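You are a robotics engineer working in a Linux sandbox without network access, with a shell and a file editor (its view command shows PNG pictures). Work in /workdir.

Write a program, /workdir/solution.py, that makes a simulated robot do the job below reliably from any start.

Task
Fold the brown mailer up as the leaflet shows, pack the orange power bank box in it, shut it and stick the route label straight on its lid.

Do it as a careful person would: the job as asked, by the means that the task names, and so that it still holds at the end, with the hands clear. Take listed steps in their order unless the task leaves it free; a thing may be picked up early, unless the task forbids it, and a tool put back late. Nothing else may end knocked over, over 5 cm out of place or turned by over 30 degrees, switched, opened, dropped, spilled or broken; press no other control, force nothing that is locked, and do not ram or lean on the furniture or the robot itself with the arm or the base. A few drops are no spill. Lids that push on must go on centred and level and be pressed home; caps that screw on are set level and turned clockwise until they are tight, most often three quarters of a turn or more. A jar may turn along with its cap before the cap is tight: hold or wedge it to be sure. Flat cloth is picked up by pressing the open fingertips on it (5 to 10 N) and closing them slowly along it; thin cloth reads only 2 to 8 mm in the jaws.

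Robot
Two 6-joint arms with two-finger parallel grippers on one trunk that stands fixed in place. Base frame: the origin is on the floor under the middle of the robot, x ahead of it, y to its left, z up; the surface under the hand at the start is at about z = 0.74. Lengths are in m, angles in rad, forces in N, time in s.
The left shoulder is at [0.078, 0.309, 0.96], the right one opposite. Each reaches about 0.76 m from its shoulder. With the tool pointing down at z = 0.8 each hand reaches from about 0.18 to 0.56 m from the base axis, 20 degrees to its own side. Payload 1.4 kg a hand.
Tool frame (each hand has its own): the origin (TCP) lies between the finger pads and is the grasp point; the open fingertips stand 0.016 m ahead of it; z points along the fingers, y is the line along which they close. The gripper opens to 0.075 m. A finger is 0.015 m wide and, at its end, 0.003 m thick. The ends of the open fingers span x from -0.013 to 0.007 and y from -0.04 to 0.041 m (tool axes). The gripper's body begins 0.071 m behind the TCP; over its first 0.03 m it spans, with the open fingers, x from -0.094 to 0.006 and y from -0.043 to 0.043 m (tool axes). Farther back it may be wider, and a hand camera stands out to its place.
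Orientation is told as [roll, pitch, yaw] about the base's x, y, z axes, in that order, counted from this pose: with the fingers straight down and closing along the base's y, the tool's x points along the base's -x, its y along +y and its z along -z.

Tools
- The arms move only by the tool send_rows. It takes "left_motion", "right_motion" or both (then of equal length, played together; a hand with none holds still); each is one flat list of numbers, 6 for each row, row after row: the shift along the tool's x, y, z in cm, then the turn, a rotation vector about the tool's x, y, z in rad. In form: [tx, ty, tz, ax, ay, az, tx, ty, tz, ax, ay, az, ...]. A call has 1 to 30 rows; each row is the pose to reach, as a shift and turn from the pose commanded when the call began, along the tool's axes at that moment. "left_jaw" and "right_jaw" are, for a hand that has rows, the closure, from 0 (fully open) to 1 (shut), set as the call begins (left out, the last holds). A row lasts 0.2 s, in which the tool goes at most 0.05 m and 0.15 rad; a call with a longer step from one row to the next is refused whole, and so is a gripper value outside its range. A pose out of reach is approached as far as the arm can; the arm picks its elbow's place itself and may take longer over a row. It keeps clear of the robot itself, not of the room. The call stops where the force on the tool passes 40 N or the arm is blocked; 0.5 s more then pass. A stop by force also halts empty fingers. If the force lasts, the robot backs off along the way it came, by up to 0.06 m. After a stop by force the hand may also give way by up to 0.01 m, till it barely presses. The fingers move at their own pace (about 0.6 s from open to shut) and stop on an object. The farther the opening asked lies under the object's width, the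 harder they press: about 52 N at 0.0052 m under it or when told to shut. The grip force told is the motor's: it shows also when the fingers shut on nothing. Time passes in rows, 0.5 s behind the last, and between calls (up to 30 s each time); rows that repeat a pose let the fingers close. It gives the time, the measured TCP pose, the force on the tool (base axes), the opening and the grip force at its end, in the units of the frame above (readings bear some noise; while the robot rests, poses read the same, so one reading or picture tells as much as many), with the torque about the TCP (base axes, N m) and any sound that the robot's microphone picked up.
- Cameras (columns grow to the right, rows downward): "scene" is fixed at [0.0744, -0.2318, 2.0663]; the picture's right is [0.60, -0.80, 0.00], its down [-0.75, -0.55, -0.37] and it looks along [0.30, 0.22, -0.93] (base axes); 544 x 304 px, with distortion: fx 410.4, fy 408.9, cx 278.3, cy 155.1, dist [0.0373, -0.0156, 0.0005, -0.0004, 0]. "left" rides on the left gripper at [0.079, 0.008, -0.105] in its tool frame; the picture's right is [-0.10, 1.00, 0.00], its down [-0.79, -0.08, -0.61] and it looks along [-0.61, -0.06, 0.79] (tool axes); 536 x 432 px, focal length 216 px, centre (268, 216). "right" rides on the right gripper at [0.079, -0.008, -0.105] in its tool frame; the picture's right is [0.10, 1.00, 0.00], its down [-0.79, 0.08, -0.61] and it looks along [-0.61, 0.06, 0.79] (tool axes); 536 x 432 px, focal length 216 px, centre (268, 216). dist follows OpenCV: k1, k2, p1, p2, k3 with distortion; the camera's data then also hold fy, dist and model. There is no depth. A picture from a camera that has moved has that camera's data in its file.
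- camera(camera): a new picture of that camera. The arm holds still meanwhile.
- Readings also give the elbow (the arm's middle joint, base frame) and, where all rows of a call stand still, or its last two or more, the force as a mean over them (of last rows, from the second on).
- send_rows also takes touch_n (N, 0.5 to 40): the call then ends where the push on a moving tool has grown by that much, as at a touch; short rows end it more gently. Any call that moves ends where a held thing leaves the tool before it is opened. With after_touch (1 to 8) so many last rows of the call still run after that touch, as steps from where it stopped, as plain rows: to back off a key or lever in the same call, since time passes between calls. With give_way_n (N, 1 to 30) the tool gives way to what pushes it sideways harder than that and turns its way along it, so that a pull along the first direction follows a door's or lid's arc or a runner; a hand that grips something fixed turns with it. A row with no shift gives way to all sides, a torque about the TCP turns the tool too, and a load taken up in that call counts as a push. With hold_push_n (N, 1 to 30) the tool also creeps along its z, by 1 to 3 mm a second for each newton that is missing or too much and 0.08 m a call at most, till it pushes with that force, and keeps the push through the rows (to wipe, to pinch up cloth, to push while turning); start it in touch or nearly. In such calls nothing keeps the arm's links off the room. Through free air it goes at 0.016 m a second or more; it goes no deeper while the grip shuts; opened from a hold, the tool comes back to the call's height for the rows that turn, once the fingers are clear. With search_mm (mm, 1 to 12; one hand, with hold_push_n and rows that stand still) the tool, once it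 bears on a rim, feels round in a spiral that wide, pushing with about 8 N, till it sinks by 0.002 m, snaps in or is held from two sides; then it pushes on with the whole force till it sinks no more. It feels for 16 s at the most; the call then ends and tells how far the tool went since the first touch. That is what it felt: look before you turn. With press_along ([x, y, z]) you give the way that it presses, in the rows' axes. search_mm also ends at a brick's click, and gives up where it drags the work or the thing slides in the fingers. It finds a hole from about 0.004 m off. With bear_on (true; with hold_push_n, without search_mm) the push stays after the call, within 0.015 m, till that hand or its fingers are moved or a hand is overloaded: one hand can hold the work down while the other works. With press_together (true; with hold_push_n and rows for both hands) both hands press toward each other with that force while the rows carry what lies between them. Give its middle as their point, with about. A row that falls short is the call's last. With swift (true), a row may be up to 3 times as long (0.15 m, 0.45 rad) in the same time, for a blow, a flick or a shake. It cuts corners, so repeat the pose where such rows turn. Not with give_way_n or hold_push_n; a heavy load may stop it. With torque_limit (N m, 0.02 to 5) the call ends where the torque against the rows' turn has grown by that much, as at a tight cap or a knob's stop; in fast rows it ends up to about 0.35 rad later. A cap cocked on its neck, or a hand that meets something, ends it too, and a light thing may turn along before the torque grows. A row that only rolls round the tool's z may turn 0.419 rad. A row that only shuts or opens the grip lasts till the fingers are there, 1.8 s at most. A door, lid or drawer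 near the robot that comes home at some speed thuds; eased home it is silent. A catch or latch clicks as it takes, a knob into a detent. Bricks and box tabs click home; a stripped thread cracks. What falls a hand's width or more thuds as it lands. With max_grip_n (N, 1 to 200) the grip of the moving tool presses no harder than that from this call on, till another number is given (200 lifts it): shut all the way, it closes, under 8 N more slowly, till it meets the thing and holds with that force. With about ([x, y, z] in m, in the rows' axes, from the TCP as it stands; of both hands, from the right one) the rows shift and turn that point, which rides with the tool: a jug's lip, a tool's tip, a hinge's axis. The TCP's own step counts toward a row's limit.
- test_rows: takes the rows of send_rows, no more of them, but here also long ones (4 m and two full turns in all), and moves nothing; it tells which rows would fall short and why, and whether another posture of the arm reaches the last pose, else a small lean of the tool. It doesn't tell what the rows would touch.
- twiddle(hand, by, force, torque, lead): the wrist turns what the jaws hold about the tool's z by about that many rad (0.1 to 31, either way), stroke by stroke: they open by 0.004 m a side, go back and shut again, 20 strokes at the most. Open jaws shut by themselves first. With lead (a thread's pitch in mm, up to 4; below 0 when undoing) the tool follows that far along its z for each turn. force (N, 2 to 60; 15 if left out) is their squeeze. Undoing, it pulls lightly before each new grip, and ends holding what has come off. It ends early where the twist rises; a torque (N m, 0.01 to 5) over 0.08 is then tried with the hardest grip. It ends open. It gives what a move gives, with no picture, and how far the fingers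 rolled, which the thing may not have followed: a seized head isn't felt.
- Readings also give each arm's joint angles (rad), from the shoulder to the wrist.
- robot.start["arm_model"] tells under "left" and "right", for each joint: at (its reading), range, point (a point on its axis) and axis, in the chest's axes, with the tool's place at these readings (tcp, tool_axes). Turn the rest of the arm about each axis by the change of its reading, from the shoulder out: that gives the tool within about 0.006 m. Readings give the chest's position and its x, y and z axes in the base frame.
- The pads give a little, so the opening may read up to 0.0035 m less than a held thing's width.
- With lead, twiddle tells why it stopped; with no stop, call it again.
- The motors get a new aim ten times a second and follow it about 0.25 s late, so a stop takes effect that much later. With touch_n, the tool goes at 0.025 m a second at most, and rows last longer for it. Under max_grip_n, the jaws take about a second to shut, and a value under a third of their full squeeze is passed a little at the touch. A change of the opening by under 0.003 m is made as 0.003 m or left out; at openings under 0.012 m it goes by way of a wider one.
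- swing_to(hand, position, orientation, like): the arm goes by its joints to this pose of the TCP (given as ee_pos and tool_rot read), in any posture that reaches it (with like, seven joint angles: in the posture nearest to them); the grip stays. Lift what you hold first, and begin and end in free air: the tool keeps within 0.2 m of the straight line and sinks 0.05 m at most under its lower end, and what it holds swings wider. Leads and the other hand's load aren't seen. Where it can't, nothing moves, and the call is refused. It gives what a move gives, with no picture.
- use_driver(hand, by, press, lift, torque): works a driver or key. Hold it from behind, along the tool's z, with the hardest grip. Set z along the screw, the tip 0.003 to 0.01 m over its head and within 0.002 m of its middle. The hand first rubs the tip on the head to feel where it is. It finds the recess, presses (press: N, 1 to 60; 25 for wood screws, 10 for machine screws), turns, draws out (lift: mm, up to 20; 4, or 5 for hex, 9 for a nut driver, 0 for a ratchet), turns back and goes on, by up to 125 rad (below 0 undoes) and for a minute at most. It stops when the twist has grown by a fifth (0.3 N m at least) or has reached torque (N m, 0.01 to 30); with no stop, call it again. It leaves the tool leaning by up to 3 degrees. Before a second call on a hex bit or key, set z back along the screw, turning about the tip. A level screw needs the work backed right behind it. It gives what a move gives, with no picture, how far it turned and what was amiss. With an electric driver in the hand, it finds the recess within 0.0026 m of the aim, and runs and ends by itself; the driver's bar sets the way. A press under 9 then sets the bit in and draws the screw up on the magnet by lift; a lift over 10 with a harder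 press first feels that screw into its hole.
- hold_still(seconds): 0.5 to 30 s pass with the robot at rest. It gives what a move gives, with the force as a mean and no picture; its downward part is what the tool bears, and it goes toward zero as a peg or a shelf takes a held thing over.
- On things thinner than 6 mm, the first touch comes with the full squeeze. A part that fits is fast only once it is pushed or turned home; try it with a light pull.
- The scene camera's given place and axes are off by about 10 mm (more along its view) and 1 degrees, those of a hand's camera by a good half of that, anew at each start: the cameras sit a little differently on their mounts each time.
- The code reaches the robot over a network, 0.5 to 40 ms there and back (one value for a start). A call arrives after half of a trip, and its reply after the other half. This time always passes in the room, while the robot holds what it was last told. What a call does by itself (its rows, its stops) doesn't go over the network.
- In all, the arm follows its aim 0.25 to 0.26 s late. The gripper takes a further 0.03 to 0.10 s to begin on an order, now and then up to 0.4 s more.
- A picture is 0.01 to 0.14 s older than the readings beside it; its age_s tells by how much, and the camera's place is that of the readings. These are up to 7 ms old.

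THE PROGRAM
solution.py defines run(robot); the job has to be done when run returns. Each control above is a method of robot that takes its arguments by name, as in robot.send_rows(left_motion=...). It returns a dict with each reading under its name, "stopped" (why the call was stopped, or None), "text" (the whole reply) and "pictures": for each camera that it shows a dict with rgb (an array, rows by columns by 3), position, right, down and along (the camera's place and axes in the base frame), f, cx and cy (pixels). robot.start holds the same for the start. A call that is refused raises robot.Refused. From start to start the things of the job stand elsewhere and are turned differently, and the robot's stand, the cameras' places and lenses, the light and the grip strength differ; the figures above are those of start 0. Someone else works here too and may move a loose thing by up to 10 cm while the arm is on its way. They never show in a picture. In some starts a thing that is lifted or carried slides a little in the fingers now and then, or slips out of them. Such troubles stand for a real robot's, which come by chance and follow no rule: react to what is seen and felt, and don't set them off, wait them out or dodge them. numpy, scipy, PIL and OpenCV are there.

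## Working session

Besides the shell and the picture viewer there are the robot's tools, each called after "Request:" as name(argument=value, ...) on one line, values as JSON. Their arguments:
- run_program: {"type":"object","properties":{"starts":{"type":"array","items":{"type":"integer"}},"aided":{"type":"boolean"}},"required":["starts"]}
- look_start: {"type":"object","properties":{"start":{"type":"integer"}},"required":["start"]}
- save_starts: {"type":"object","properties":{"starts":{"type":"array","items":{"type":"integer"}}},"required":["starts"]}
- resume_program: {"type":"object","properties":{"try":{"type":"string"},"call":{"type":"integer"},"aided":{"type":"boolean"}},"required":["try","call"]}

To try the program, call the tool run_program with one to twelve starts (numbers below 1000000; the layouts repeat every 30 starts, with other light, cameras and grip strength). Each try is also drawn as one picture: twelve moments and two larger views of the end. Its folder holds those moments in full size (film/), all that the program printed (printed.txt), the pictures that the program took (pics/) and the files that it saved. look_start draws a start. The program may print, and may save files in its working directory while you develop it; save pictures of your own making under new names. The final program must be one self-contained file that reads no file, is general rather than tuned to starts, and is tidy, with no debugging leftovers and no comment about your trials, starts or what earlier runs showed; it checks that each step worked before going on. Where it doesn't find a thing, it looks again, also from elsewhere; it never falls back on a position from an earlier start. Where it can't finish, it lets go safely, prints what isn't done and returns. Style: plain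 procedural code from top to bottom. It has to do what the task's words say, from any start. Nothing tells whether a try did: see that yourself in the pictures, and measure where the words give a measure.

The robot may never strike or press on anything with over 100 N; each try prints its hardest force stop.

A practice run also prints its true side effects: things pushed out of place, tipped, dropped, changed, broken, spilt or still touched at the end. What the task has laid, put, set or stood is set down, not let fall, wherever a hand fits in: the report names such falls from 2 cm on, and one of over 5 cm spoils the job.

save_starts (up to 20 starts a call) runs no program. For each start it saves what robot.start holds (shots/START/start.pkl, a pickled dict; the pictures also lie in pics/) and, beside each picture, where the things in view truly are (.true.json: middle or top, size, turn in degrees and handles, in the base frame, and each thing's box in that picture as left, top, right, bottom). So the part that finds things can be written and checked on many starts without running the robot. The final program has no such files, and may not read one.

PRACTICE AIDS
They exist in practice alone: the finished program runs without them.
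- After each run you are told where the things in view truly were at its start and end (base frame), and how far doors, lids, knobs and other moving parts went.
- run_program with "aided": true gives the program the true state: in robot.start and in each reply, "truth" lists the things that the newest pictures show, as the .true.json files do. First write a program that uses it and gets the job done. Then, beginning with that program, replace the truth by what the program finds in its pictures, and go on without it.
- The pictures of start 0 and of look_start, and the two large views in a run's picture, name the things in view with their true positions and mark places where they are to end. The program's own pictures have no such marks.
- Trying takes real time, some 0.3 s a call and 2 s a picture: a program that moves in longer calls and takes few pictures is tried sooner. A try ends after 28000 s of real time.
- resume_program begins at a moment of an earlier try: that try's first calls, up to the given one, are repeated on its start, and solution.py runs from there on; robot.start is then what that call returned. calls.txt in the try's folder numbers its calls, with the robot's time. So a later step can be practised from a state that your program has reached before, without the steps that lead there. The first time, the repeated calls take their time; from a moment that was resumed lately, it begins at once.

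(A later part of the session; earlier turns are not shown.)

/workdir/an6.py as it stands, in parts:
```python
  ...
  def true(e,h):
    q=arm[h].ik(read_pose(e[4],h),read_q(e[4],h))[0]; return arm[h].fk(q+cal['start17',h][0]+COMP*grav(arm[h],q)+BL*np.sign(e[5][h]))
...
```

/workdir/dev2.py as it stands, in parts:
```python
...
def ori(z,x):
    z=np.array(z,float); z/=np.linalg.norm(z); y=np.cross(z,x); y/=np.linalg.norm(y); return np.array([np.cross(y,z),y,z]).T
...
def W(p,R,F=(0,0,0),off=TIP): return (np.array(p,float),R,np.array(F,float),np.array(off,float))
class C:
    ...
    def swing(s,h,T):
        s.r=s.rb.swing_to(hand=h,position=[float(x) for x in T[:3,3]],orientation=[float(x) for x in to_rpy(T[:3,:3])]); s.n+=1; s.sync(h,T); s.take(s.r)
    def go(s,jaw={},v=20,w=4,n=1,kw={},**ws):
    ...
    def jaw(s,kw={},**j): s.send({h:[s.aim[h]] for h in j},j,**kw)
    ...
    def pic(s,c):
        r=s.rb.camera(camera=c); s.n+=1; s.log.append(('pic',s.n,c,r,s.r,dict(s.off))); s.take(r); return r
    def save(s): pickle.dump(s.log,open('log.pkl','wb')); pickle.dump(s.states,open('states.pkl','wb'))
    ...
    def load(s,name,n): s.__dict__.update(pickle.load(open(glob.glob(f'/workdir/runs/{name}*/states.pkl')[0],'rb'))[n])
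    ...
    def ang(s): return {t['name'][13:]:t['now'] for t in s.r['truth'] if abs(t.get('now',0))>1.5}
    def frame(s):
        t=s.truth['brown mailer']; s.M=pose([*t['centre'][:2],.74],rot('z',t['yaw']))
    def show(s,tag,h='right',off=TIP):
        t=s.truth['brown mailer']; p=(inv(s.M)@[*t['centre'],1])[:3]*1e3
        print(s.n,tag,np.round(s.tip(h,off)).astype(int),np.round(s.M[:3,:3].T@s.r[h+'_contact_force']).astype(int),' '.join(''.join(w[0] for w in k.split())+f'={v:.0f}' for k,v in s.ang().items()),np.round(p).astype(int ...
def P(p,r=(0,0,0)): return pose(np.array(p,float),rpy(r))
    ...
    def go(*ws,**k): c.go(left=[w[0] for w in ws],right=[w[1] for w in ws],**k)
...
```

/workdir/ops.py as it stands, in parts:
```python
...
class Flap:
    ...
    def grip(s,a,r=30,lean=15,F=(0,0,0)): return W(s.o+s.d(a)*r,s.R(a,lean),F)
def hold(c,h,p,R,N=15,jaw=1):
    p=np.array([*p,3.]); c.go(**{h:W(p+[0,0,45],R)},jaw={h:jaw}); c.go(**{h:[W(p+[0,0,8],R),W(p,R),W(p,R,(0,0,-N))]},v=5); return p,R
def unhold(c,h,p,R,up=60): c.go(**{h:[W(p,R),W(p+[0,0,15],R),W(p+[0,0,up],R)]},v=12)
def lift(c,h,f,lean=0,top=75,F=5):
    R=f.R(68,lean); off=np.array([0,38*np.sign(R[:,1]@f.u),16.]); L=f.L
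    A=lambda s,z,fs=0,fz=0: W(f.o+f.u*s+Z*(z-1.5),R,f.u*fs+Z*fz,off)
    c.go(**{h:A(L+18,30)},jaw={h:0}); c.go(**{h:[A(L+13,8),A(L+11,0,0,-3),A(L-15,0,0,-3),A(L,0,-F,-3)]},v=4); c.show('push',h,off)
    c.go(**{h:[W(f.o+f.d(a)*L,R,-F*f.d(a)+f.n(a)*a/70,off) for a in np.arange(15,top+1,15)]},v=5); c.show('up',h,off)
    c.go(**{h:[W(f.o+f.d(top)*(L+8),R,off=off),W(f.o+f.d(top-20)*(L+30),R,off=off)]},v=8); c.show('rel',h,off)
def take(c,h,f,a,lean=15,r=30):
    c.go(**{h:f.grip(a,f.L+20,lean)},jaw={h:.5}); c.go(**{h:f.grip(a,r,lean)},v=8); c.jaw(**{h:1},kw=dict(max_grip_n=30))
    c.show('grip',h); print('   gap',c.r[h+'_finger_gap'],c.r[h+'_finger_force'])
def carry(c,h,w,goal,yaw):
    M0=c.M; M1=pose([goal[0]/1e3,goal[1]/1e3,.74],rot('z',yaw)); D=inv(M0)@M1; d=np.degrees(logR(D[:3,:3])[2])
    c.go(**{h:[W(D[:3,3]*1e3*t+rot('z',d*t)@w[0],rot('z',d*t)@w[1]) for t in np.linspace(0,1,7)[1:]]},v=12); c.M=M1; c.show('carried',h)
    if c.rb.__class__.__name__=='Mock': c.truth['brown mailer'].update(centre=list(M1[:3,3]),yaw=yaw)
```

```bash
cd /workdir; ls; cat solution.py
```

```text
__pycache__
an1.py
an2.py
an3.py
an4.py
an5.py
an6.py
an7.py
an8.py
dev0.py
dev1.py
dev2.py
dry.py
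half.npy
kin.py
ops.py
pics
runs
sheet.py
shots
solution.py
start0
tmp
import sys; sys.path.insert(0,'/workdir')
from ops import *
def run(robot):
    c=C(robot,'start22')
    c.swing('left',P([0.3,0.3,0.9])); c.swing('right',P([0.3,-0.3,0.9])); c.pic('scene'); c.frame()
    H=hold(c,'left',(0,35),ori((.4,-.15,-1),(-1,0,0)),12); c.show('hold','left'); c.frame()
    f=Flap('front wall',(1,0,0)); lift(c,'right',f)
    a=max(35,c.ang().get('front wall',0)); unhold(c,'left',*H); c.go(left=W((-150,60,150),H[1]))
    take(c,'right',f,a,0)
    c.go(right=[f.grip(b,lean=0,F=(0,0,-2)) for b in (50,70,90)]); c.show('90')
    carry(c,'right',f.grip(90,lean=0),(380,0),0)
    for a in (110,130,145): c.go(right=[f.grip(b,lean=0,F=(0,0,-3)) for b in (a-10,a)]); c.show('fold')
    c.wait(10); c.pic('scene'); c.show('held')
    c.go(right=[f.grip(b,lean=0) for b in (130,115,100,90)]); c.jaw(right=.5); c.show('free')
    c.go(right=f.grip(90,100,0)); c.show('out')
    c.save()
```

```bash
cd /workdir; cat kin.py; cat dev2.py; cat ops.py; cat dry.py; cat sheet.py
```

```text
import numpy as np
from scipy.spatial.transform import Rotation as Rot
np.set_printoptions(precision=4,suppress=True,linewidth=200)
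R0=np.diag([-1.,1,-1])
JI=[0,1,3,4,5,6]
def rotv(v): return Rot.from_rotvec(v).as_matrix()
def logR(R): return Rot.from_matrix(R).as_rotvec()
def pose(p,R):
    T=np.eye(4); T[:3,:3]=R; T[:3,3]=p; return T
def inv(T): return pose(-T[:3,:3].T@T[:3,3],T[:3,:3].T)
def rpy(r): return Rot.from_euler('xyz',r).as_matrix()@R0
def to_rpy(R): return Rot.from_matrix(R@R0).as_euler('xyz')
def read_pose(r,h): return pose(r[h+'_ee_pos'],rpy(r[h+'_tool_rot']))
def read_q(r,h): return np.array(r[h+'_joint angles'])[JI]
def axrot(a,t):
    K=np.array([[0,-a[2],a[1]],[a[2],0,-a[0]],[-a[1],a[0],0]])
    return np.eye(3)+np.sin(t)*K+(1-np.cos(t))*K@K
class Arm:
    def __init__(s,start,h):
        m=start['arm_model'][h]; c=np.array(start['chest position'])
        s.at=np.array(m['at'])[JI]; s.rng=np.array(m['range'])[JI]
        s.pt=np.array(m['point'])[JI]+np.round(c,3); s.ax=np.array(m['axis'])[JI]; s.ax/=np.linalg.norm(s.ax,axis=1)[:,None]
        A=np.array(m['tool_axes']).T; u,_,vt=np.linalg.svd(A)
        s.T=pose(np.array(m['tcp'])+np.round(c,3),u@vt)
    def fk(s,q,jac=False):
        R=np.eye(3); p=np.zeros(3); P=[];A=[]
        for i in range(6):
            P.append(R@s.pt[i]+p); A.append(R@s.ax[i])
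            Ri=axrot(s.ax[i],q[i]-s.at[i]); p=p+R@(s.pt[i]-Ri@s.pt[i]); R=R@Ri
        T=pose(p,R)@s.T
        if not jac: return T
        P=np.array(P);A=np.array(A)
        return T,np.vstack([np.cross(A,T[:3,3]-P).T,A.T]),P
    def ik(s,T,q,n=40):
        q=np.array(q,float)
        for _ in range(n):
            F,J,_p=s.fk(q,True); e=np.r_[T[:3,3]-F[:3,3],logR(T[:3,:3]@F[:3,:3].T)]
            if np.abs(e).max()<1e-6: break
            d=np.linalg.solve(J.T@J+1e-5*np.eye(6),J.T@e); d*=min(1,0.3/np.abs(d).max())
            q=np.clip(q+d,s.rng[:,0],s.rng[:,1])
        return q,np.linalg.norm(e[:3])+0.2*np.linalg.norm(e[3:])
import pickle,time,copy,glob
from kin import *
HS=['left','right']
KP=np.array([80,80,80,10,10,10.])
FR=np.array([9,24,18,21,20,17])*1e-3; BIAS=np.array([0,4,4,0,0,0])*1e-3
COMP=np.array([0,1.3,1.3,10,8,10])*1e-3; BL=np.array([3,1,1,1.5,2,1.5])*1e-3
def grav(arm,q):
    T,J,P=arm.fk(q,True); A=J[3:].T
    com=[(P[1]+P[2])/2,(P[2]+P[3])/2,P[4],T[:3,3]+T[:3,:3]@[-.035,0,-.1]]; ms=[1.2,1.0,.5,.8]; first=[1,2,4,5]
    tau=np.zeros(6)
    for c,m,f in zip(com,ms,first):
        for j in range(f+1): tau[j]+=A[j]@np.cross(c-P[j],[0,0,-9.81*m])
    return tau
def ori(z,x):
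    z=np.array(z,float); z/=np.linalg.norm(z); y=np.cross(z,x); y/=np.linalg.norm(y); return np.array([np.cross(y,z),y,z]).T
def rot(ax,deg): v=np.zeros(3); v['xyz'.index(ax)]=np.radians(deg); return rotv(v)
TIP=(0,0,16)
def W(p,R,F=(0,0,0),off=TIP): return (np.array(p,float),R,np.array(F,float),np.array(off,float))
class C:
    def __init__(s,robot,key=None,start=None,res=None):
        if res: s.rb=robot; s.r=robot.start; s.log=[]; s.states={}; s.load(*res); return
        s.rb=robot; st=start or robot.start; s.r=robot.start; s.log=[('start',st)]; s.n=0; s.truth={}; s.states={}
        s.arm={h:Arm(st,h) for h in HS}; s.M=np.eye(4)
        s.dq={h:np.zeros(6) for h in HS}
        if key: c=pickle.load(open('/workdir/tmp/cal.pkl','rb')); s.dq={h:c[key,h][0] for h in HS}
        s.q={};s.aim={};s.off={};s.cmd={};s.F={}
        for h in HS: s.sync(h)
        s.take(s.r)
    def take(s,r):
        for t in r.get('truth',[]): s.truth[t['name']]=t
        s.snap()
    def meas(s,h): return s.arm[h].ik(read_pose(s.r,h),read_q(s.r,h))[0]
    def dev(s,h,q): return s.dq[h]+COMP*grav(s.arm[h],q)
    def sync(s,h,T=None):
        m=s.meas(h); s.q[h]=m+s.dev(h,m); s.aim[h]=m; s.F[h]=np.zeros(3)
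        s.cmd[h]=s.arm[h].fk(m) if T is None else T; s.off[h]=s.arm[h].ik(s.cmd[h],m)[0]-m
    def swing(s,h,T):
        s.r=s.rb.swing_to(hand=h,position=[float(x) for x in T[:3,3]],orientation=[float(x) for x in to_rpy(T[:3,:3])]); s.n+=1; s.sync(h,T); s.take(s.r)
    def go(s,jaw={},v=20,w=4,n=1,kw={},**ws):
        ws={h:(x if isinstance(x,list) else [x]) for h,x in ws.items()}; m=max(map(len,ws.values()))
        path={h:[] for h in ws}; Rm=s.M[:3,:3]
        for i in range(m):
            seg={}; steps=n
            for h,x in ws.items():
                p,R,F,off=x[min(i,len(x)-1)]; off=off/1e3; T0=s.arm[h].fk(s.q[h]); p0=T0[:3,3]+T0[:3,:3]@off
                d=s.M[:3,3]+Rm@p/1e3-p0; rv=logR(Rm@R@T0[:3,:3].T); dF=Rm@F-s.F[h]
                seg[h]=(p0,d,T0[:3,:3],rv,s.F[h],dF,off)
                steps=max(steps,int(np.ceil(max(np.linalg.norm(d)*1e3/v,np.degrees(np.linalg.norm(rv))/w,np.linalg.norm(dF)/4)-1e-3)))
            for h,(p0,d,R0_,rv,F0,dF,off) in seg.items():
                for k in range(1,steps+1):
                    t=k/steps; R=rotv(rv*t)@R0_; q,e=s.arm[h].ik(pose(p0+d*t-R@off,R),s.q[h])
                    if e>1e-3: s.save(); raise ValueError(f'unreachable {h} wp{i} {p0+d*t} {q} {e}')
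                    F=F0+dF*t; J=s.arm[h].fk(q,True)[1]; tau=J.T@np.r_[F,np.cross(R@off,F)]
                    s.q[h]=q; s.F[h]=F; path[h].append(q-s.dev(h,q)+tau*(1/KP+COMP))
        s.send(path,jaw,**kw)
    def send(s,paths,jaw={},**kw):
        Ts={h:[s.cmd[h]] for h in paths}
        for k in range(len(next(iter(paths.values())))):
            D={}
            for h,p in paths.items():
                dq=p[k]-s.aim[h]; s.off[h]=np.where(np.abs(dq)>3e-4,np.sign(dq)*(FR+BL)-BIAS,s.off[h]); s.aim[h]=p[k]
                T=inv(Ts[h][-1])@s.arm[h].fk(p[k]+s.off[h]); D[h]=(Ts[h][-1],T[:3,3],logR(T[:3,:3]))
            m=1+int(max(max(np.linalg.norm(d)/.048,np.linalg.norm(r)/.145) for _,d,r in D.values()))
            for h,(T,d,r) in D.items(): Ts[h]+=[T@pose(d*j/m,rotv(r*j/m)) for j in range(1,m+1)]
        for k0 in range(1,len(Ts[h]),30):
            a=dict(kw)
            for h in paths:
                Ds=[inv(s.cmd[h])@T for T in Ts[h][k0:k0+30]]; s.cmd[h]=Ts[h][k0:k0+30][-1]
                a[h+'_motion']=[float(x) for D in Ds for x in (*D[:3,3]*100,*logR(D[:3,:3]))]
                if h in jaw: a[h+'_jaw']=jaw[h]
            s.r=s.rb.send_rows(**a); s.n+=1; s.take(s.r)
            s.log.append(('move',s.n,dict(s.aim),dict(s.off),s.r))
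            if s.r['stopped']: s.save(); raise ValueError(s.r['stopped'])
            if 'out of reach' in s.r['text']: s.save(); raise ValueError([l for l in s.r['text'].split('\n') if 'out of reach' in l])
    def jaw(s,kw={},**j): s.send({h:[s.aim[h]] for h in j},j,**kw)
    def wait(s,t): s.r=s.rb.hold_still(seconds=t); s.n+=1; s.take(s.r)
    def pic(s,c):
        r=s.rb.camera(camera=c); s.n+=1; s.log.append(('pic',s.n,c,r,s.r,dict(s.off))); s.take(r); return r
    def save(s): pickle.dump(s.log,open('log.pkl','wb')); pickle.dump(s.states,open('states.pkl','wb'))
    def snap(s): s.states[s.n]=copy.deepcopy({k:getattr(s,k) for k in 'n truth arm M dq q aim off cmd F'.split()})
    def load(s,name,n): s.__dict__.update(pickle.load(open(glob.glob(f'/workdir/runs/{name}*/states.pkl')[0],'rb'))[n])
    def tool(s,h):
        q=s.meas(h); e=s.aim[h]+s.off[h]-q
        return inv(s.M)@s.arm[h].fk(q+s.dev(h,q)-BL*np.sign(e)-COMP*KP*(e-np.clip(e,-FR,FR)))
    def tip(s,h,off=TIP): T=s.tool(h); return T[:3,3]*1e3+T[:3,:3]@off
    def ang(s): return {t['name'][13:]:t['now'] for t in s.r['truth'] if abs(t.get('now',0))>1.5}
    def frame(s):
        t=s.truth['brown mailer']; s.M=pose([*t['centre'][:2],.74],rot('z',t['yaw']))
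    def show(s,tag,h='right',off=TIP):
        t=s.truth['brown mailer']; p=(inv(s.M)@[*t['centre'],1])[:3]*1e3
        print(s.n,tag,np.round(s.tip(h,off)).astype(int),np.round(s.M[:3,:3].T@s.r[h+'_contact_force']).astype(int),' '.join(''.join(w[0] for w in k.split())+f'={v:.0f}' for k,v in s.ang().items()),np.round(p).astype(int),t['yaw'],t['tilt'],*[l for l in s.r['text'].split('\n') if 'sound' in l or 'heard' in l],flush=True)
def P(p,r=(0,0,0)): return pose(np.array(p,float),rpy(r))
def drag(c,goal,yaw,mu=.8,N=4):
    c.M=np.eye(4); RL=ori((.35,-.35,-1),(-1,0,0)); RR=ori((.35,.35,-1),(-1,0,0))
    t=c.truth['brown mailer']; p0=np.array([*t['centre'][:2],.74])*1e3; d=(yaw-t['yaw']+180)%360-180; p1=np.array([*goal,740.])
    def A(s,z,f=0,m=0):
        a=90-d/2+d*s; u=rot('z',a)[:,0]*95; p=p0+(p1-p0)*s+[0,0,z]; out=[]
        for sg,R in ((1,RL),(-1,RR)):
            v=p1-p0+sg*np.radians(d)*np.cross([0,0,1],u); out.append(W(p+sg*u,R,v/max(np.linalg.norm(v),10)*m*f+[0,0,-f]))
        return out
    def go(*ws,**k): c.go(left=[w[0] for w in ws],right=[w[1] for w in ws],**k)
    go(A(0,40),jaw={'left':1,'right':1}); go(A(0,12),A(0,3),A(0,3,N),v=5)
    go(*[A(s,3,N,mu) for s in np.linspace(0,1,6)],v=6); c.show('turn')
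    go(A(1,3,N),A(1,40),v=8); c.show('up')
from dev2 import *
Z=np.array([0,0,1.]); cs=lambda d:np.cos(np.radians(d)); sn=lambda d:np.sin(np.radians(d))
FL={'front wall':((0,-51.5),(0,-1),59.7),'tuck flap':((0,210.2),(0,1),54),'right inner wall':((154,0),(1,0),56.8),'left inner wall':((-154,0),(-1,0),56.8),'back wall':((0,51.5),(0,1),59)}
class Flap:
    def __init__(s,name,cam,at=0):
        o,u,s.L=FL[name]; s.name=name; s.u=np.array([*u,0.]); s.c=np.cross(s.u,Z); s.c*=np.sign(s.c@cam); s.o=np.array([*o,1.5])+s.c*at
    def d(s,a): return s.u*cs(a)+Z*sn(a)
    def n(s,a): return s.d(a+90)
    def R(s,a,lean): return ori(-s.d(a)*cs(lean)-s.c*sn(lean),s.c)
    def grip(s,a,r=30,lean=15,F=(0,0,0)): return W(s.o+s.d(a)*r,s.R(a,lean),F)
def hold(c,h,p,R,N=15,jaw=1):
    p=np.array([*p,3.]); c.go(**{h:W(p+[0,0,45],R)},jaw={h:jaw}); c.go(**{h:[W(p+[0,0,8],R),W(p,R),W(p,R,(0,0,-N))]},v=5); return p,R
def unhold(c,h,p,R,up=60): c.go(**{h:[W(p,R),W(p+[0,0,15],R),W(p+[0,0,up],R)]},v=12)
def lift(c,h,f,lean=0,top=75,F=5):
    R=f.R(68,lean); off=np.array([0,38*np.sign(R[:,1]@f.u),16.]); L=f.L
    A=lambda s,z,fs=0,fz=0: W(f.o+f.u*s+Z*(z-1.5),R,f.u*fs+Z*fz,off)
    c.go(**{h:A(L+18,30)},jaw={h:0}); c.go(**{h:[A(L+13,8),A(L+11,0,0,-3),A(L-15,0,0,-3),A(L,0,-F,-3)]},v=4); c.show('push',h,off)
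    c.go(**{h:[W(f.o+f.d(a)*L,R,-F*f.d(a)+f.n(a)*a/70,off) for a in np.arange(15,top+1,15)]},v=5); c.show('up',h,off)
    c.go(**{h:[W(f.o+f.d(top)*(L+8),R,off=off),W(f.o+f.d(top-20)*(L+30),R,off=off)]},v=8); c.show('rel',h,off)
def take(c,h,f,a,lean=15,r=30):
    c.go(**{h:f.grip(a,f.L+20,lean)},jaw={h:.5}); c.go(**{h:f.grip(a,r,lean)},v=8); c.jaw(**{h:1},kw=dict(max_grip_n=30))
    c.show('grip',h); print('   gap',c.r[h+'_finger_gap'],c.r[h+'_finger_force'])
def carry(c,h,w,goal,yaw):
    M0=c.M; M1=pose([goal[0]/1e3,goal[1]/1e3,.74],rot('z',yaw)); D=inv(M0)@M1; d=np.degrees(logR(D[:3,:3])[2])
    c.go(**{h:[W(D[:3,3]*1e3*t+rot('z',d*t)@w[0],rot('z',d*t)@w[1]) for t in np.linspace(0,1,7)[1:]]},v=12); c.M=M1; c.show('carried',h)
    if c.rb.__class__.__name__=='Mock': c.truth['brown mailer'].update(centre=list(M1[:3,3]),yaw=yaw)
import sys,os,pickle,json,runpy,glob
from kin import *
class Mock:
    class Refused(Exception): pass
    def __init__(s,n,res=None):
        st=pickle.load(open(f'/workdir/shots/{n}/start.pkl','rb')); s.arm={h:Arm(st,h) for h in ('left','right')}
        st['truth']=json.load(open(f'/workdir/shots/{n}/pics/000_scene.true.json'))['things']; s.start=st; s.r=dict(st); s.r['text']=''; s.r['stopped']=None
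        s.T={h:read_pose(st,h) for h in s.arm}; s.q={h:read_q(st,h) for h in s.arm}; s.t=0
        if res:
            S=pickle.load(open(glob.glob(f'/workdir/runs/{res[0]}*/states.pkl')[0],'rb'))[int(res[1])]; s.T=dict(S['cmd']); s.q=dict(S['aim']); s.r['truth']=list(S['truth'].values())
            for h in s.arm: s.set(h,s.T[h])
            s.start=dict(s.r)
    def set(s,h,T):
        s.T[h]=T; q,e=s.arm[h].ik(T,s.q[h]); s.q[h]=q
        if e>1e-3: print('  !! command out of range',h,np.round(q,2),round(e,4))
        s.r[h+'_ee_pos']=list(T[:3,3]); s.r[h+'_tool_rot']=list(to_rpy(T[:3,:3])); s.r[h+'_joint angles']=list(np.insert(q,2,0))
    def swing_to(s,hand,position,orientation,like=None): s.set(hand,pose(position,rpy(orientation))); return dict(s.r)
    def send_rows(s,**k):
        for h in s.arm:
            if h+'_motion' in k:
                T0=s.T[h]
                for r in np.reshape(k[h+'_motion'],(-1,6)): s.set(h,T0@pose(r[:3]/100,rotv(r[3:])))
                n=len(k[h+'_motion'])//6
        s.t+=n*.2+.5; return dict(s.r)
    def hold_still(s,seconds): s.t+=seconds; return dict(s.r)
    def camera(s,camera): return dict(s.r)
if __name__=='__main__':
    os.makedirs('tmp/dry',exist_ok=True); m=Mock(int(sys.argv[1]),sys.argv[2:]); os.chdir('tmp/dry')
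    so=sys.stdout
    class Q:
        def write(s,t):
            if '!!' in t: so.write(t+'\n')
        def flush(s): pass
    if not os.environ.get('V'): sys.stdout=Q()
    try: runpy.run_path('/workdir/solution.py')['run'](m)
    except ValueError as e:
        import traceback; so.write(str([f.lineno for f in traceback.extract_tb(e.__traceback__) if 'solution' in f.filename])+str(e)+'\n')
    so.write(f'dry end t={m.t:.0f}\n')
import sys,glob
from PIL import Image, ImageDraw
def sheet(fs,out='tmp/a.png',cols=3,scale=1.0,crop=None):
    ims=[]
    for f in fs:
        a=Image.open(f).convert('RGB')
        if ('left' in f or 'right' in f) and a.size==(536,432): a=a.rotate(180)
        if crop: a=a.crop(crop)
        if scale!=1: a=a.resize((int(a.width*scale),int(a.height*scale)),Image.LANCZOS)
        ImageDraw.Draw(a).text((3,3),f.split('/')[-1],fill=(255,0,0)); ims.append(a)
    w=max(a.width for a in ims); h=max(a.height for a in ims)
    cols=min(cols,len(ims))
    W=Image.new('RGB',(w*cols,h*((len(ims)+cols-1)//cols)))
    for i,a in enumerate(ims): W.paste(a,((i%cols)*w,(i//cols)*h))
    W.save(out)
if __name__=='__main__':
    import argparse
    p=argparse.ArgumentParser(); p.add_argument('fs',nargs='+'); p.add_argument('-c',type=int,default=3); p.add_argument('-s',type=float,default=1); p.add_argument('-o',default='tmp/a.png'); p.add_argument('-k',type=int,nargs=4)
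    a=p.parse_args(); sheet(a.fs,a.o,a.c,a.s,a.k)
```

View /workdir/start0/pics/000_scene.png

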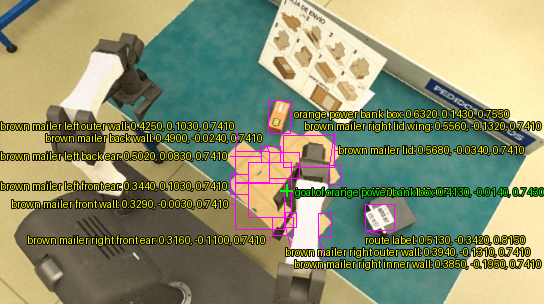

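```bash
cd /workdir; ls tmp | head -80; python - <<'E'
import json
d=json.load(open('shots/0/pics/000_scene.true.json'))
print(d.keys())
for t in d['things']: print(t)
E
```

```text
a.png
b.png
cal.pkl
dry
exp_tuck.py
fits.pkl
m0.png
m1.png
dict_keys(['time_s', 'things'])
{'name': 'brown mailer', 'centre': [0.409, -0.014, 0.741], 'size': [0.176, 0.103, 0.003], 'yaw': -97.0, 'tilt': 0, 'foot_top_z': [0.74, 0.743], 'box': [248, 162, 291, 217]}
{'name': 'orange power bank box', 'centre': [0.632, 0.143, 0.755], 'size': [0.11, 0.05, 0.03], 'yaw': -160.0, 'tilt': 0, 'foot_top_z': [0.74, 0.77], 'box': [268, 100, 290, 133]}
{'name': 'brown mailer inside', 'top': [0.413, -0.014, 0.743], 'size': [0.132, 0.076], 'yaw': -97.0}
{'name': 'route label', 'centre': [0.513, -0.342, 0.815], 'size': [0.06, 0.074, 0.0], 'yaw': -119.0, 'tilt': 0, 'foot_top_z': [0.815, 0.816], 'box': [365, 204, 394, 230]}
{'name': 'brown mailer right front ear', 'centre': [0.316, -0.11, 0.741], 'handles': [[0.318, -0.127, 0.741]], 'moves': 'turns', 'axis': [-0.99, 0.13, 0.0], 'pivot': [0.317, -0.087, 0.741], 'now': -0.0, 'shut_open': [90.0, 0.0], 'box': [272, 217, 293, 235]}
{'name': 'brown mailer right wall top', 'centre': [0.39, -0.163, 0.741], 'moves': 'turns', 'axis': [-0.99, 0.13, 0.0], 'pivot': [0.39, -0.16, 0.741], 'now': -0.0, 'shut_open': [90.0, 0.0]}
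{'name': 'brown mailer right outer wall', 'centre': [0.394, -0.131, 0.741], 'moves': 'turns', 'axis': [-0.99, 0.13, 0.0], 'pivot': [0.398, -0.101, 0.741], 'now': -0.0, 'shut_open': [90.0, 0.0], 'box': [285, 212, 296, 227]}
{'name': 'brown mailer right inner wall', 'centre': [0.385, -0.195, 0.741], 'handles': [[0.383, -0.216, 0.741]], 'moves': 'turns', 'axis': [-0.99, 0.13, 0.0], 'pivot': [0.389, -0.166, 0.741], 'now': -0.0, 'shut_open': [90.0, 0.0], 'box': [318, 213, 331, 236]}
{'name': 'brown mailer front wall', 'centre': [0.329, -0.003, 0.741], 'moves': 'turns', 'axis': [0.13, 0.99, 0.0], 'pivot': [0.358, -0.007, 0.741], 'now': 0.0, 'shut_open': [90.0, 0.0], 'box': [235, 183, 284, 229]}
{'name': 'brown mailer right back ear', 'centre': [0.474, -0.13, 0.741], 'handles': [[0.468, -0.147, 0.741]], 'moves': 'turns', 'axis': [-0.99, 0.13, 0.0], 'pivot': [0.479, -0.108, 0.741], 'now': 0.0, 'shut_open': [90.0, 0.0]}
{'name': 'brown mailer back wall', 'centre': [0.49, -0.024, 0.741], 'moves': 'turns', 'axis': [-0.13, -0.99, 0.0], 'pivot': [0.46, -0.02, 0.741], 'now': -0.0, 'shut_open': [90.0, 0.0], 'box': [269, 152, 299, 178]}
{'name': 'brown mailer left front ear', 'centre': [0.344, 0.103, 0.741], 'handles': [[0.35, 0.12, 0.741]], 'moves': 'turns', 'axis': [0.99, -0.13, 0.0], 'pivot': [0.339, 0.081, 0.741], 'now': -0.0, 'shut_open': [90.0, 0.0], 'box': [230, 174, 248, 194]}
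{'name': 'brown mailer right lid wing', 'centre': [0.556, -0.132, 0.741], 'handles': [[0.563, -0.154, 0.741]], 'moves': 'turns', 'axis': [-0.99, 0.13, 0.0], 'pivot': [0.557, -0.111, 0.741], 'now': 0.0, 'shut_open': [90.0, 0.0], 'box': [329, 165, 340, 184]}
{'name': 'brown mailer left outer wall', 'centre': [0.425, 0.103, 0.741], 'moves': 'turns', 'axis': [0.99, -0.13, 0.0], 'pivot': [0.421, 0.074, 0.741], 'now': -0.0, 'shut_open': [90.0, 0.0], 'box': [235, 151, 269, 182]}
{'name': 'brown mailer lid', 'centre': [0.568, -0.034, 0.741], 'moves': 'turns', 'axis': [-0.13, -0.99, 0.0], 'pivot': [0.519, -0.028, 0.741], 'now': -0.0, 'shut_open': [90.0, 0.0], 'box': [283, 135, 334, 167]}
{'name': 'brown mailer left back ear', 'centre': [0.502, 0.083, 0.741], 'handles': [[0.5, 0.1, 0.741]], 'moves': 'turns', 'axis': [0.99, -0.13, 0.0], 'pivot': [0.501, 0.06, 0.741], 'now': 0.0, 'shut_open': [90.0, 0.0], 'box': [261, 146, 280, 162]}
```

```bash
cd /workdir; python - <<'E'
import json
for n in range(30):
    d={t['name']:t for t in json.load(open(f'shots/{n}/pics/000_scene.true.json'))['things']}
    f=lambda k:(f"({d[k]['centre'][0]:.2f},{d[k]['centre'][1]:.2f},{d[k]['yaw']:.0f})" if k in d else '-')
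    print(n,f('brown mailer'),f('orange power bank box'),f('route label'))
E
cat an8.py; cat tmp/exp_tuck.py
```

```text
0 (0.41,-0.01,-97) (0.63,0.14,-160) (0.51,-0.34,-119)
1 (0.45,0.02,172) (0.33,0.26,118) (0.54,-0.28,-67)
2 (0.45,0.11,174) (0.34,0.40,-104) (0.55,-0.26,-60)
3 (0.38,0.08,-75) (0.55,0.37,137) (0.45,-0.26,-114)
4 (0.49,-0.01,40) (0.50,0.36,-143) (0.42,-0.35,-77)
5 (0.26,-0.05,-88) (0.30,0.24,-157) (0.38,-0.41,-69)
6 (0.45,-0.02,-33) (0.40,0.32,-50) (0.51,-0.45,-62)
7 (0.47,0.02,-40) (0.34,0.33,-91) (0.50,-0.28,-53)
8 (0.34,0.18,-52) (0.32,0.46,119) (0.38,-0.21,-62)
9 (0.39,0.21,-70) (0.41,0.49,107) (0.47,-0.21,-76)
10 (0.48,0.03,-65) (0.49,0.36,-67) (0.62,-0.29,-60)
11 (0.44,0.14,-39) (0.62,0.48,-27) (0.51,-0.17,-126)
12 (0.45,-0.01,81) (0.51,0.28,37) (0.43,-0.40,-54)
13 (0.49,-0.03,-123) (0.42,0.18,1) (0.41,-0.36,-126)
14 (0.39,0.09,45) (0.40,0.42,-55) (0.40,-0.24,-64)
15 (0.53,0.05,101) (0.46,0.42,-104) (0.68,-0.30,-93)
16 (0.48,-0.06,-95) (0.44,0.33,-4) (0.35,-0.41,-101)
17 (0.42,-0.05,-90) (0.55,0.31,-81) (0.71,-0.29,-124)
18 (0.51,-0.08,78) (0.50,0.25,-160) (0.53,-0.36,-112)
19 (0.41,0.23,-27) (0.37,0.55,-144) (0.52,-0.12,-99)
20 (0.44,0.27,131) (0.55,0.51,50) (0.51,-0.21,-59)
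21 (0.29,0.18,-149) (0.41,0.45,80) (0.49,-0.27,-70)
22 (0.36,-0.01,-56) (0.40,0.32,10) (0.48,-0.34,-88)
23 (0.37,0.12,-128) (0.47,0.42,-120) (0.41,-0.18,-125)
24 (0.38,0.04,-111) (0.27,0.23,175) (0.48,-0.37,-55)
25 (0.48,0.21,-135) (0.39,0.42,137) (0.50,-0.32,-55)
26 (0.42,-0.05,28) (0.56,0.21,43) (0.43,-0.44,-62)
27 (0.43,0.00,72) (0.46,0.38,-85) (0.36,-0.38,-121)
28 (0.46,0.13,-120) (0.52,0.47,-110) (0.46,-0.22,-110)
29 (0.47,-0.05,-11) (0.33,0.24,-163) (0.40,-0.32,-113)
import pickle,json,cv2,numpy as np
from PIL import Image
def proj(p,P):
    d=P-np.array(p['position']); x=d@np.array(p['right']); y=d@np.array(p['down']); z=d@np.array(p['along']); x/=z;y/=z
    k=p.get('dist',[0]*5); r=x*x+y*y; g=1+k[0]*r+k[1]*r*r+k[4]*r**3
    u=(x*g+2*k[2]*x*y+k[3]*(r+2*x*x))*p['f']+p['cx']-.5; v=(y*g+k[2]*(r+2*y*y)+2*k[3]*x*y)*p.get('fy',p['f'])+p['cy']-.5
    return u,v
ims=[]
for n in range(30):
    st=pickle.load(open(f'shots/{n}/start.pkl','rb')); p=st['pictures']['scene']; s=.0045
    X,Y=np.meshgrid(np.arange(.95,.05,-s),np.arange(.7,-.7,-s),indexing='ij'); u,v=proj(p,np.dstack([X,Y,0*X+.74]))
    im=cv2.remap(np.array(p['rgb']),u.astype('f'),v.astype('f'),cv2.INTER_LINEAR)
    for x in (.2,.4,.6):
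        for y in (-.4,-.2,0,.2,.4): cv2.circle(im,(int((.7-y)/s),int((.95-x)/s)),1,(255,0,255),-1)
    cv2.putText(im,str(n),(3,14),0,.5,(255,0,0),2); ims.append(im)
Image.fromarray(np.vstack([np.hstack(ims[i:i+5]) for i in range(0,30,5)])).save('tmp/a.png')
import sys; sys.path.insert(0,'/workdir')
from dev2 import *
def run(robot):
    c=C(robot,res=('024',12)); drag(c,(410,30),0); c.pic('scene')
    if robot.__class__.__name__=='Mock': c.truth['brown mailer'].update(centre=[.41,.03,.74],yaw=0)
    c.frame()
    RH=ori((.4,.8,-1),(-.5,-1,0))
    c.go(left=W((-60,200,100),ori((.3,-.4,-1),(-1,0,0))),right=W((0,90,50),RH),jaw={'left':0,'right':1})
    c.go(right=[W((0,125,10),RH),W((0,125,4),RH),W((0,125,4),RH,(0,0,-15))],v=5); c.show('hold'); c.frame()
    # flap frame: s outward from the hinge, tool tilt t (deg, + = wrist outward), in-plane lean 15
    def Rt(t): return rot('x',-t)@ori((np.tan(np.radians(15)),0,-1),(-1,0,0))
    sg=np.sign(Rt(0)[1,1])
    off=np.array((0,38*sg,16.)); H=210.2
    A=lambda s,z,t,fs=0,fz=0,off=off: W((0,H+s,z),Rt(t),(0,fs,fz),off); show=lambda t,off=off:c.show(t,'left',off)
    def arc(a,r,t,fr=0,ft=0,off=off):
        u=np.array([np.cos(np.radians(a)),np.sin(np.radians(a))]); n=np.array([-u[1],u[0]]); p=u*r+[0,1.5]; f=u*fr+n*ft
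        return A(p[0],p[1],t,f[0],f[1],off)
    c.go(left=A(75,30,22)); c.go(left=[A(68,8,22),A(66,2,22,0,-3),A(40,2,22,0,-3),A(54,2,22,-7,-3)],v=4); show('push')
    c.go(left=[arc(a,54,22,-6,a/60) for a in (15,30,45,60,75)],v=5); show('up')
    c.go(left=[arc(75,80,22),arc(40,90,40,off=TIP)],v=8,jaw={'left':.5}); show('rel')
    a0=c.ang().get('tuck flap',0)
    G=lambda a,r=30,f=0:arc(a,r,90-a,-f*np.sin(np.radians(a)),-f*np.cos(np.radians(a)),TIP)
    a0=max(a0,30)
    c.go(left=[G(a0,70),G(a0)],v=8); c.jaw(left=1,kw=dict(max_grip_n=30)); show('grip',TIP); print(c.r['left_finger_gap'],c.r['left_finger_force'])
    c.go(right=[W((0,125,4),RH),W((0,0,40),RH)],v=10)
    for a in (60,90,120,145): c.go(left=[G(b,30,2) for b in (a-20,a-10,a)]); show(f'fold{a}',TIP)
    c.wait(10); c.pic('right'); show('held',TIP)
    c.go(left=[G(b) for b in (130,115,100,90)]); c.jaw(left=.5); show('free',TIP)
    for a in (60,30):
        c.jaw(left=1); c.go(right=[W((0,125,40),RH),W((0,125,4),RH),W((0,125,4),RH,(0,0,-15))],v=8)
        c.go(left=[G(b) for b in np.linspace(85,a,6)]); c.wait(5); show(f'back{a}',TIP)
        c.go(left=[G(b) for b in np.linspace(a,75,6)]); c.jaw(left=.4); show('free',TIP)
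    c.save()
```

```bash
cd /workdir; cat > solution.py <<'E'
import sys; sys.path.insert(0,'/workdir')
from ops import *
def run(robot):
    c=C(robot,'start22')
    c.swing('left',P([0.3,0.3,0.9])); c.swing('right',P([0.3,-0.3,0.9])); c.pic('scene'); c.frame()
    H=hold(c,'left',(0,35),ori((.4,-.15,-1),(-1,0,0)),12); c.show('hold','left'); c.frame()
    f=Flap('front wall',(-1,0,0)); lift(c,'right',f)
    a=max(35,c.ang().get('front wall',0)); unhold(c,'left',*H); c.go(left=W((-150,100,150),H[1]))
    take(c,'right',f,a+10,0); c.frame()
    c.go(right=[f.grip(b,lean=0,F=(0,0,-1)) for b in (50,60)]); c.show('60')
    carry(c,'right',f.grip(60,lean=0),(390,-30),0); c.go(right=f.grip(45,lean=0)); c.jaw(right=.5); c.go(right=f.grip(45,100,0)); c.pic('scene'); c.show('out'); c.frame()
    RH=ori((.15,1,-1),(-1,0,0)); p=np.array([0,-28,3.])
    c.go(right=W(p-RH[:,2]*60+[0,0,30],RH),jaw={'right':1}); c.go(right=[W(p+[0,0,8],RH),W(p,RH),W(p,RH,(0,5,-12))],v=6); c.show('hold'); c.frame()
    f=Flap('tuck flap',(-1,0,0)); lift(c,'left',f,top=45)
    c.pic('scene'); c.save()
E
python dry.py 22
```

```text
dry end t=57
```

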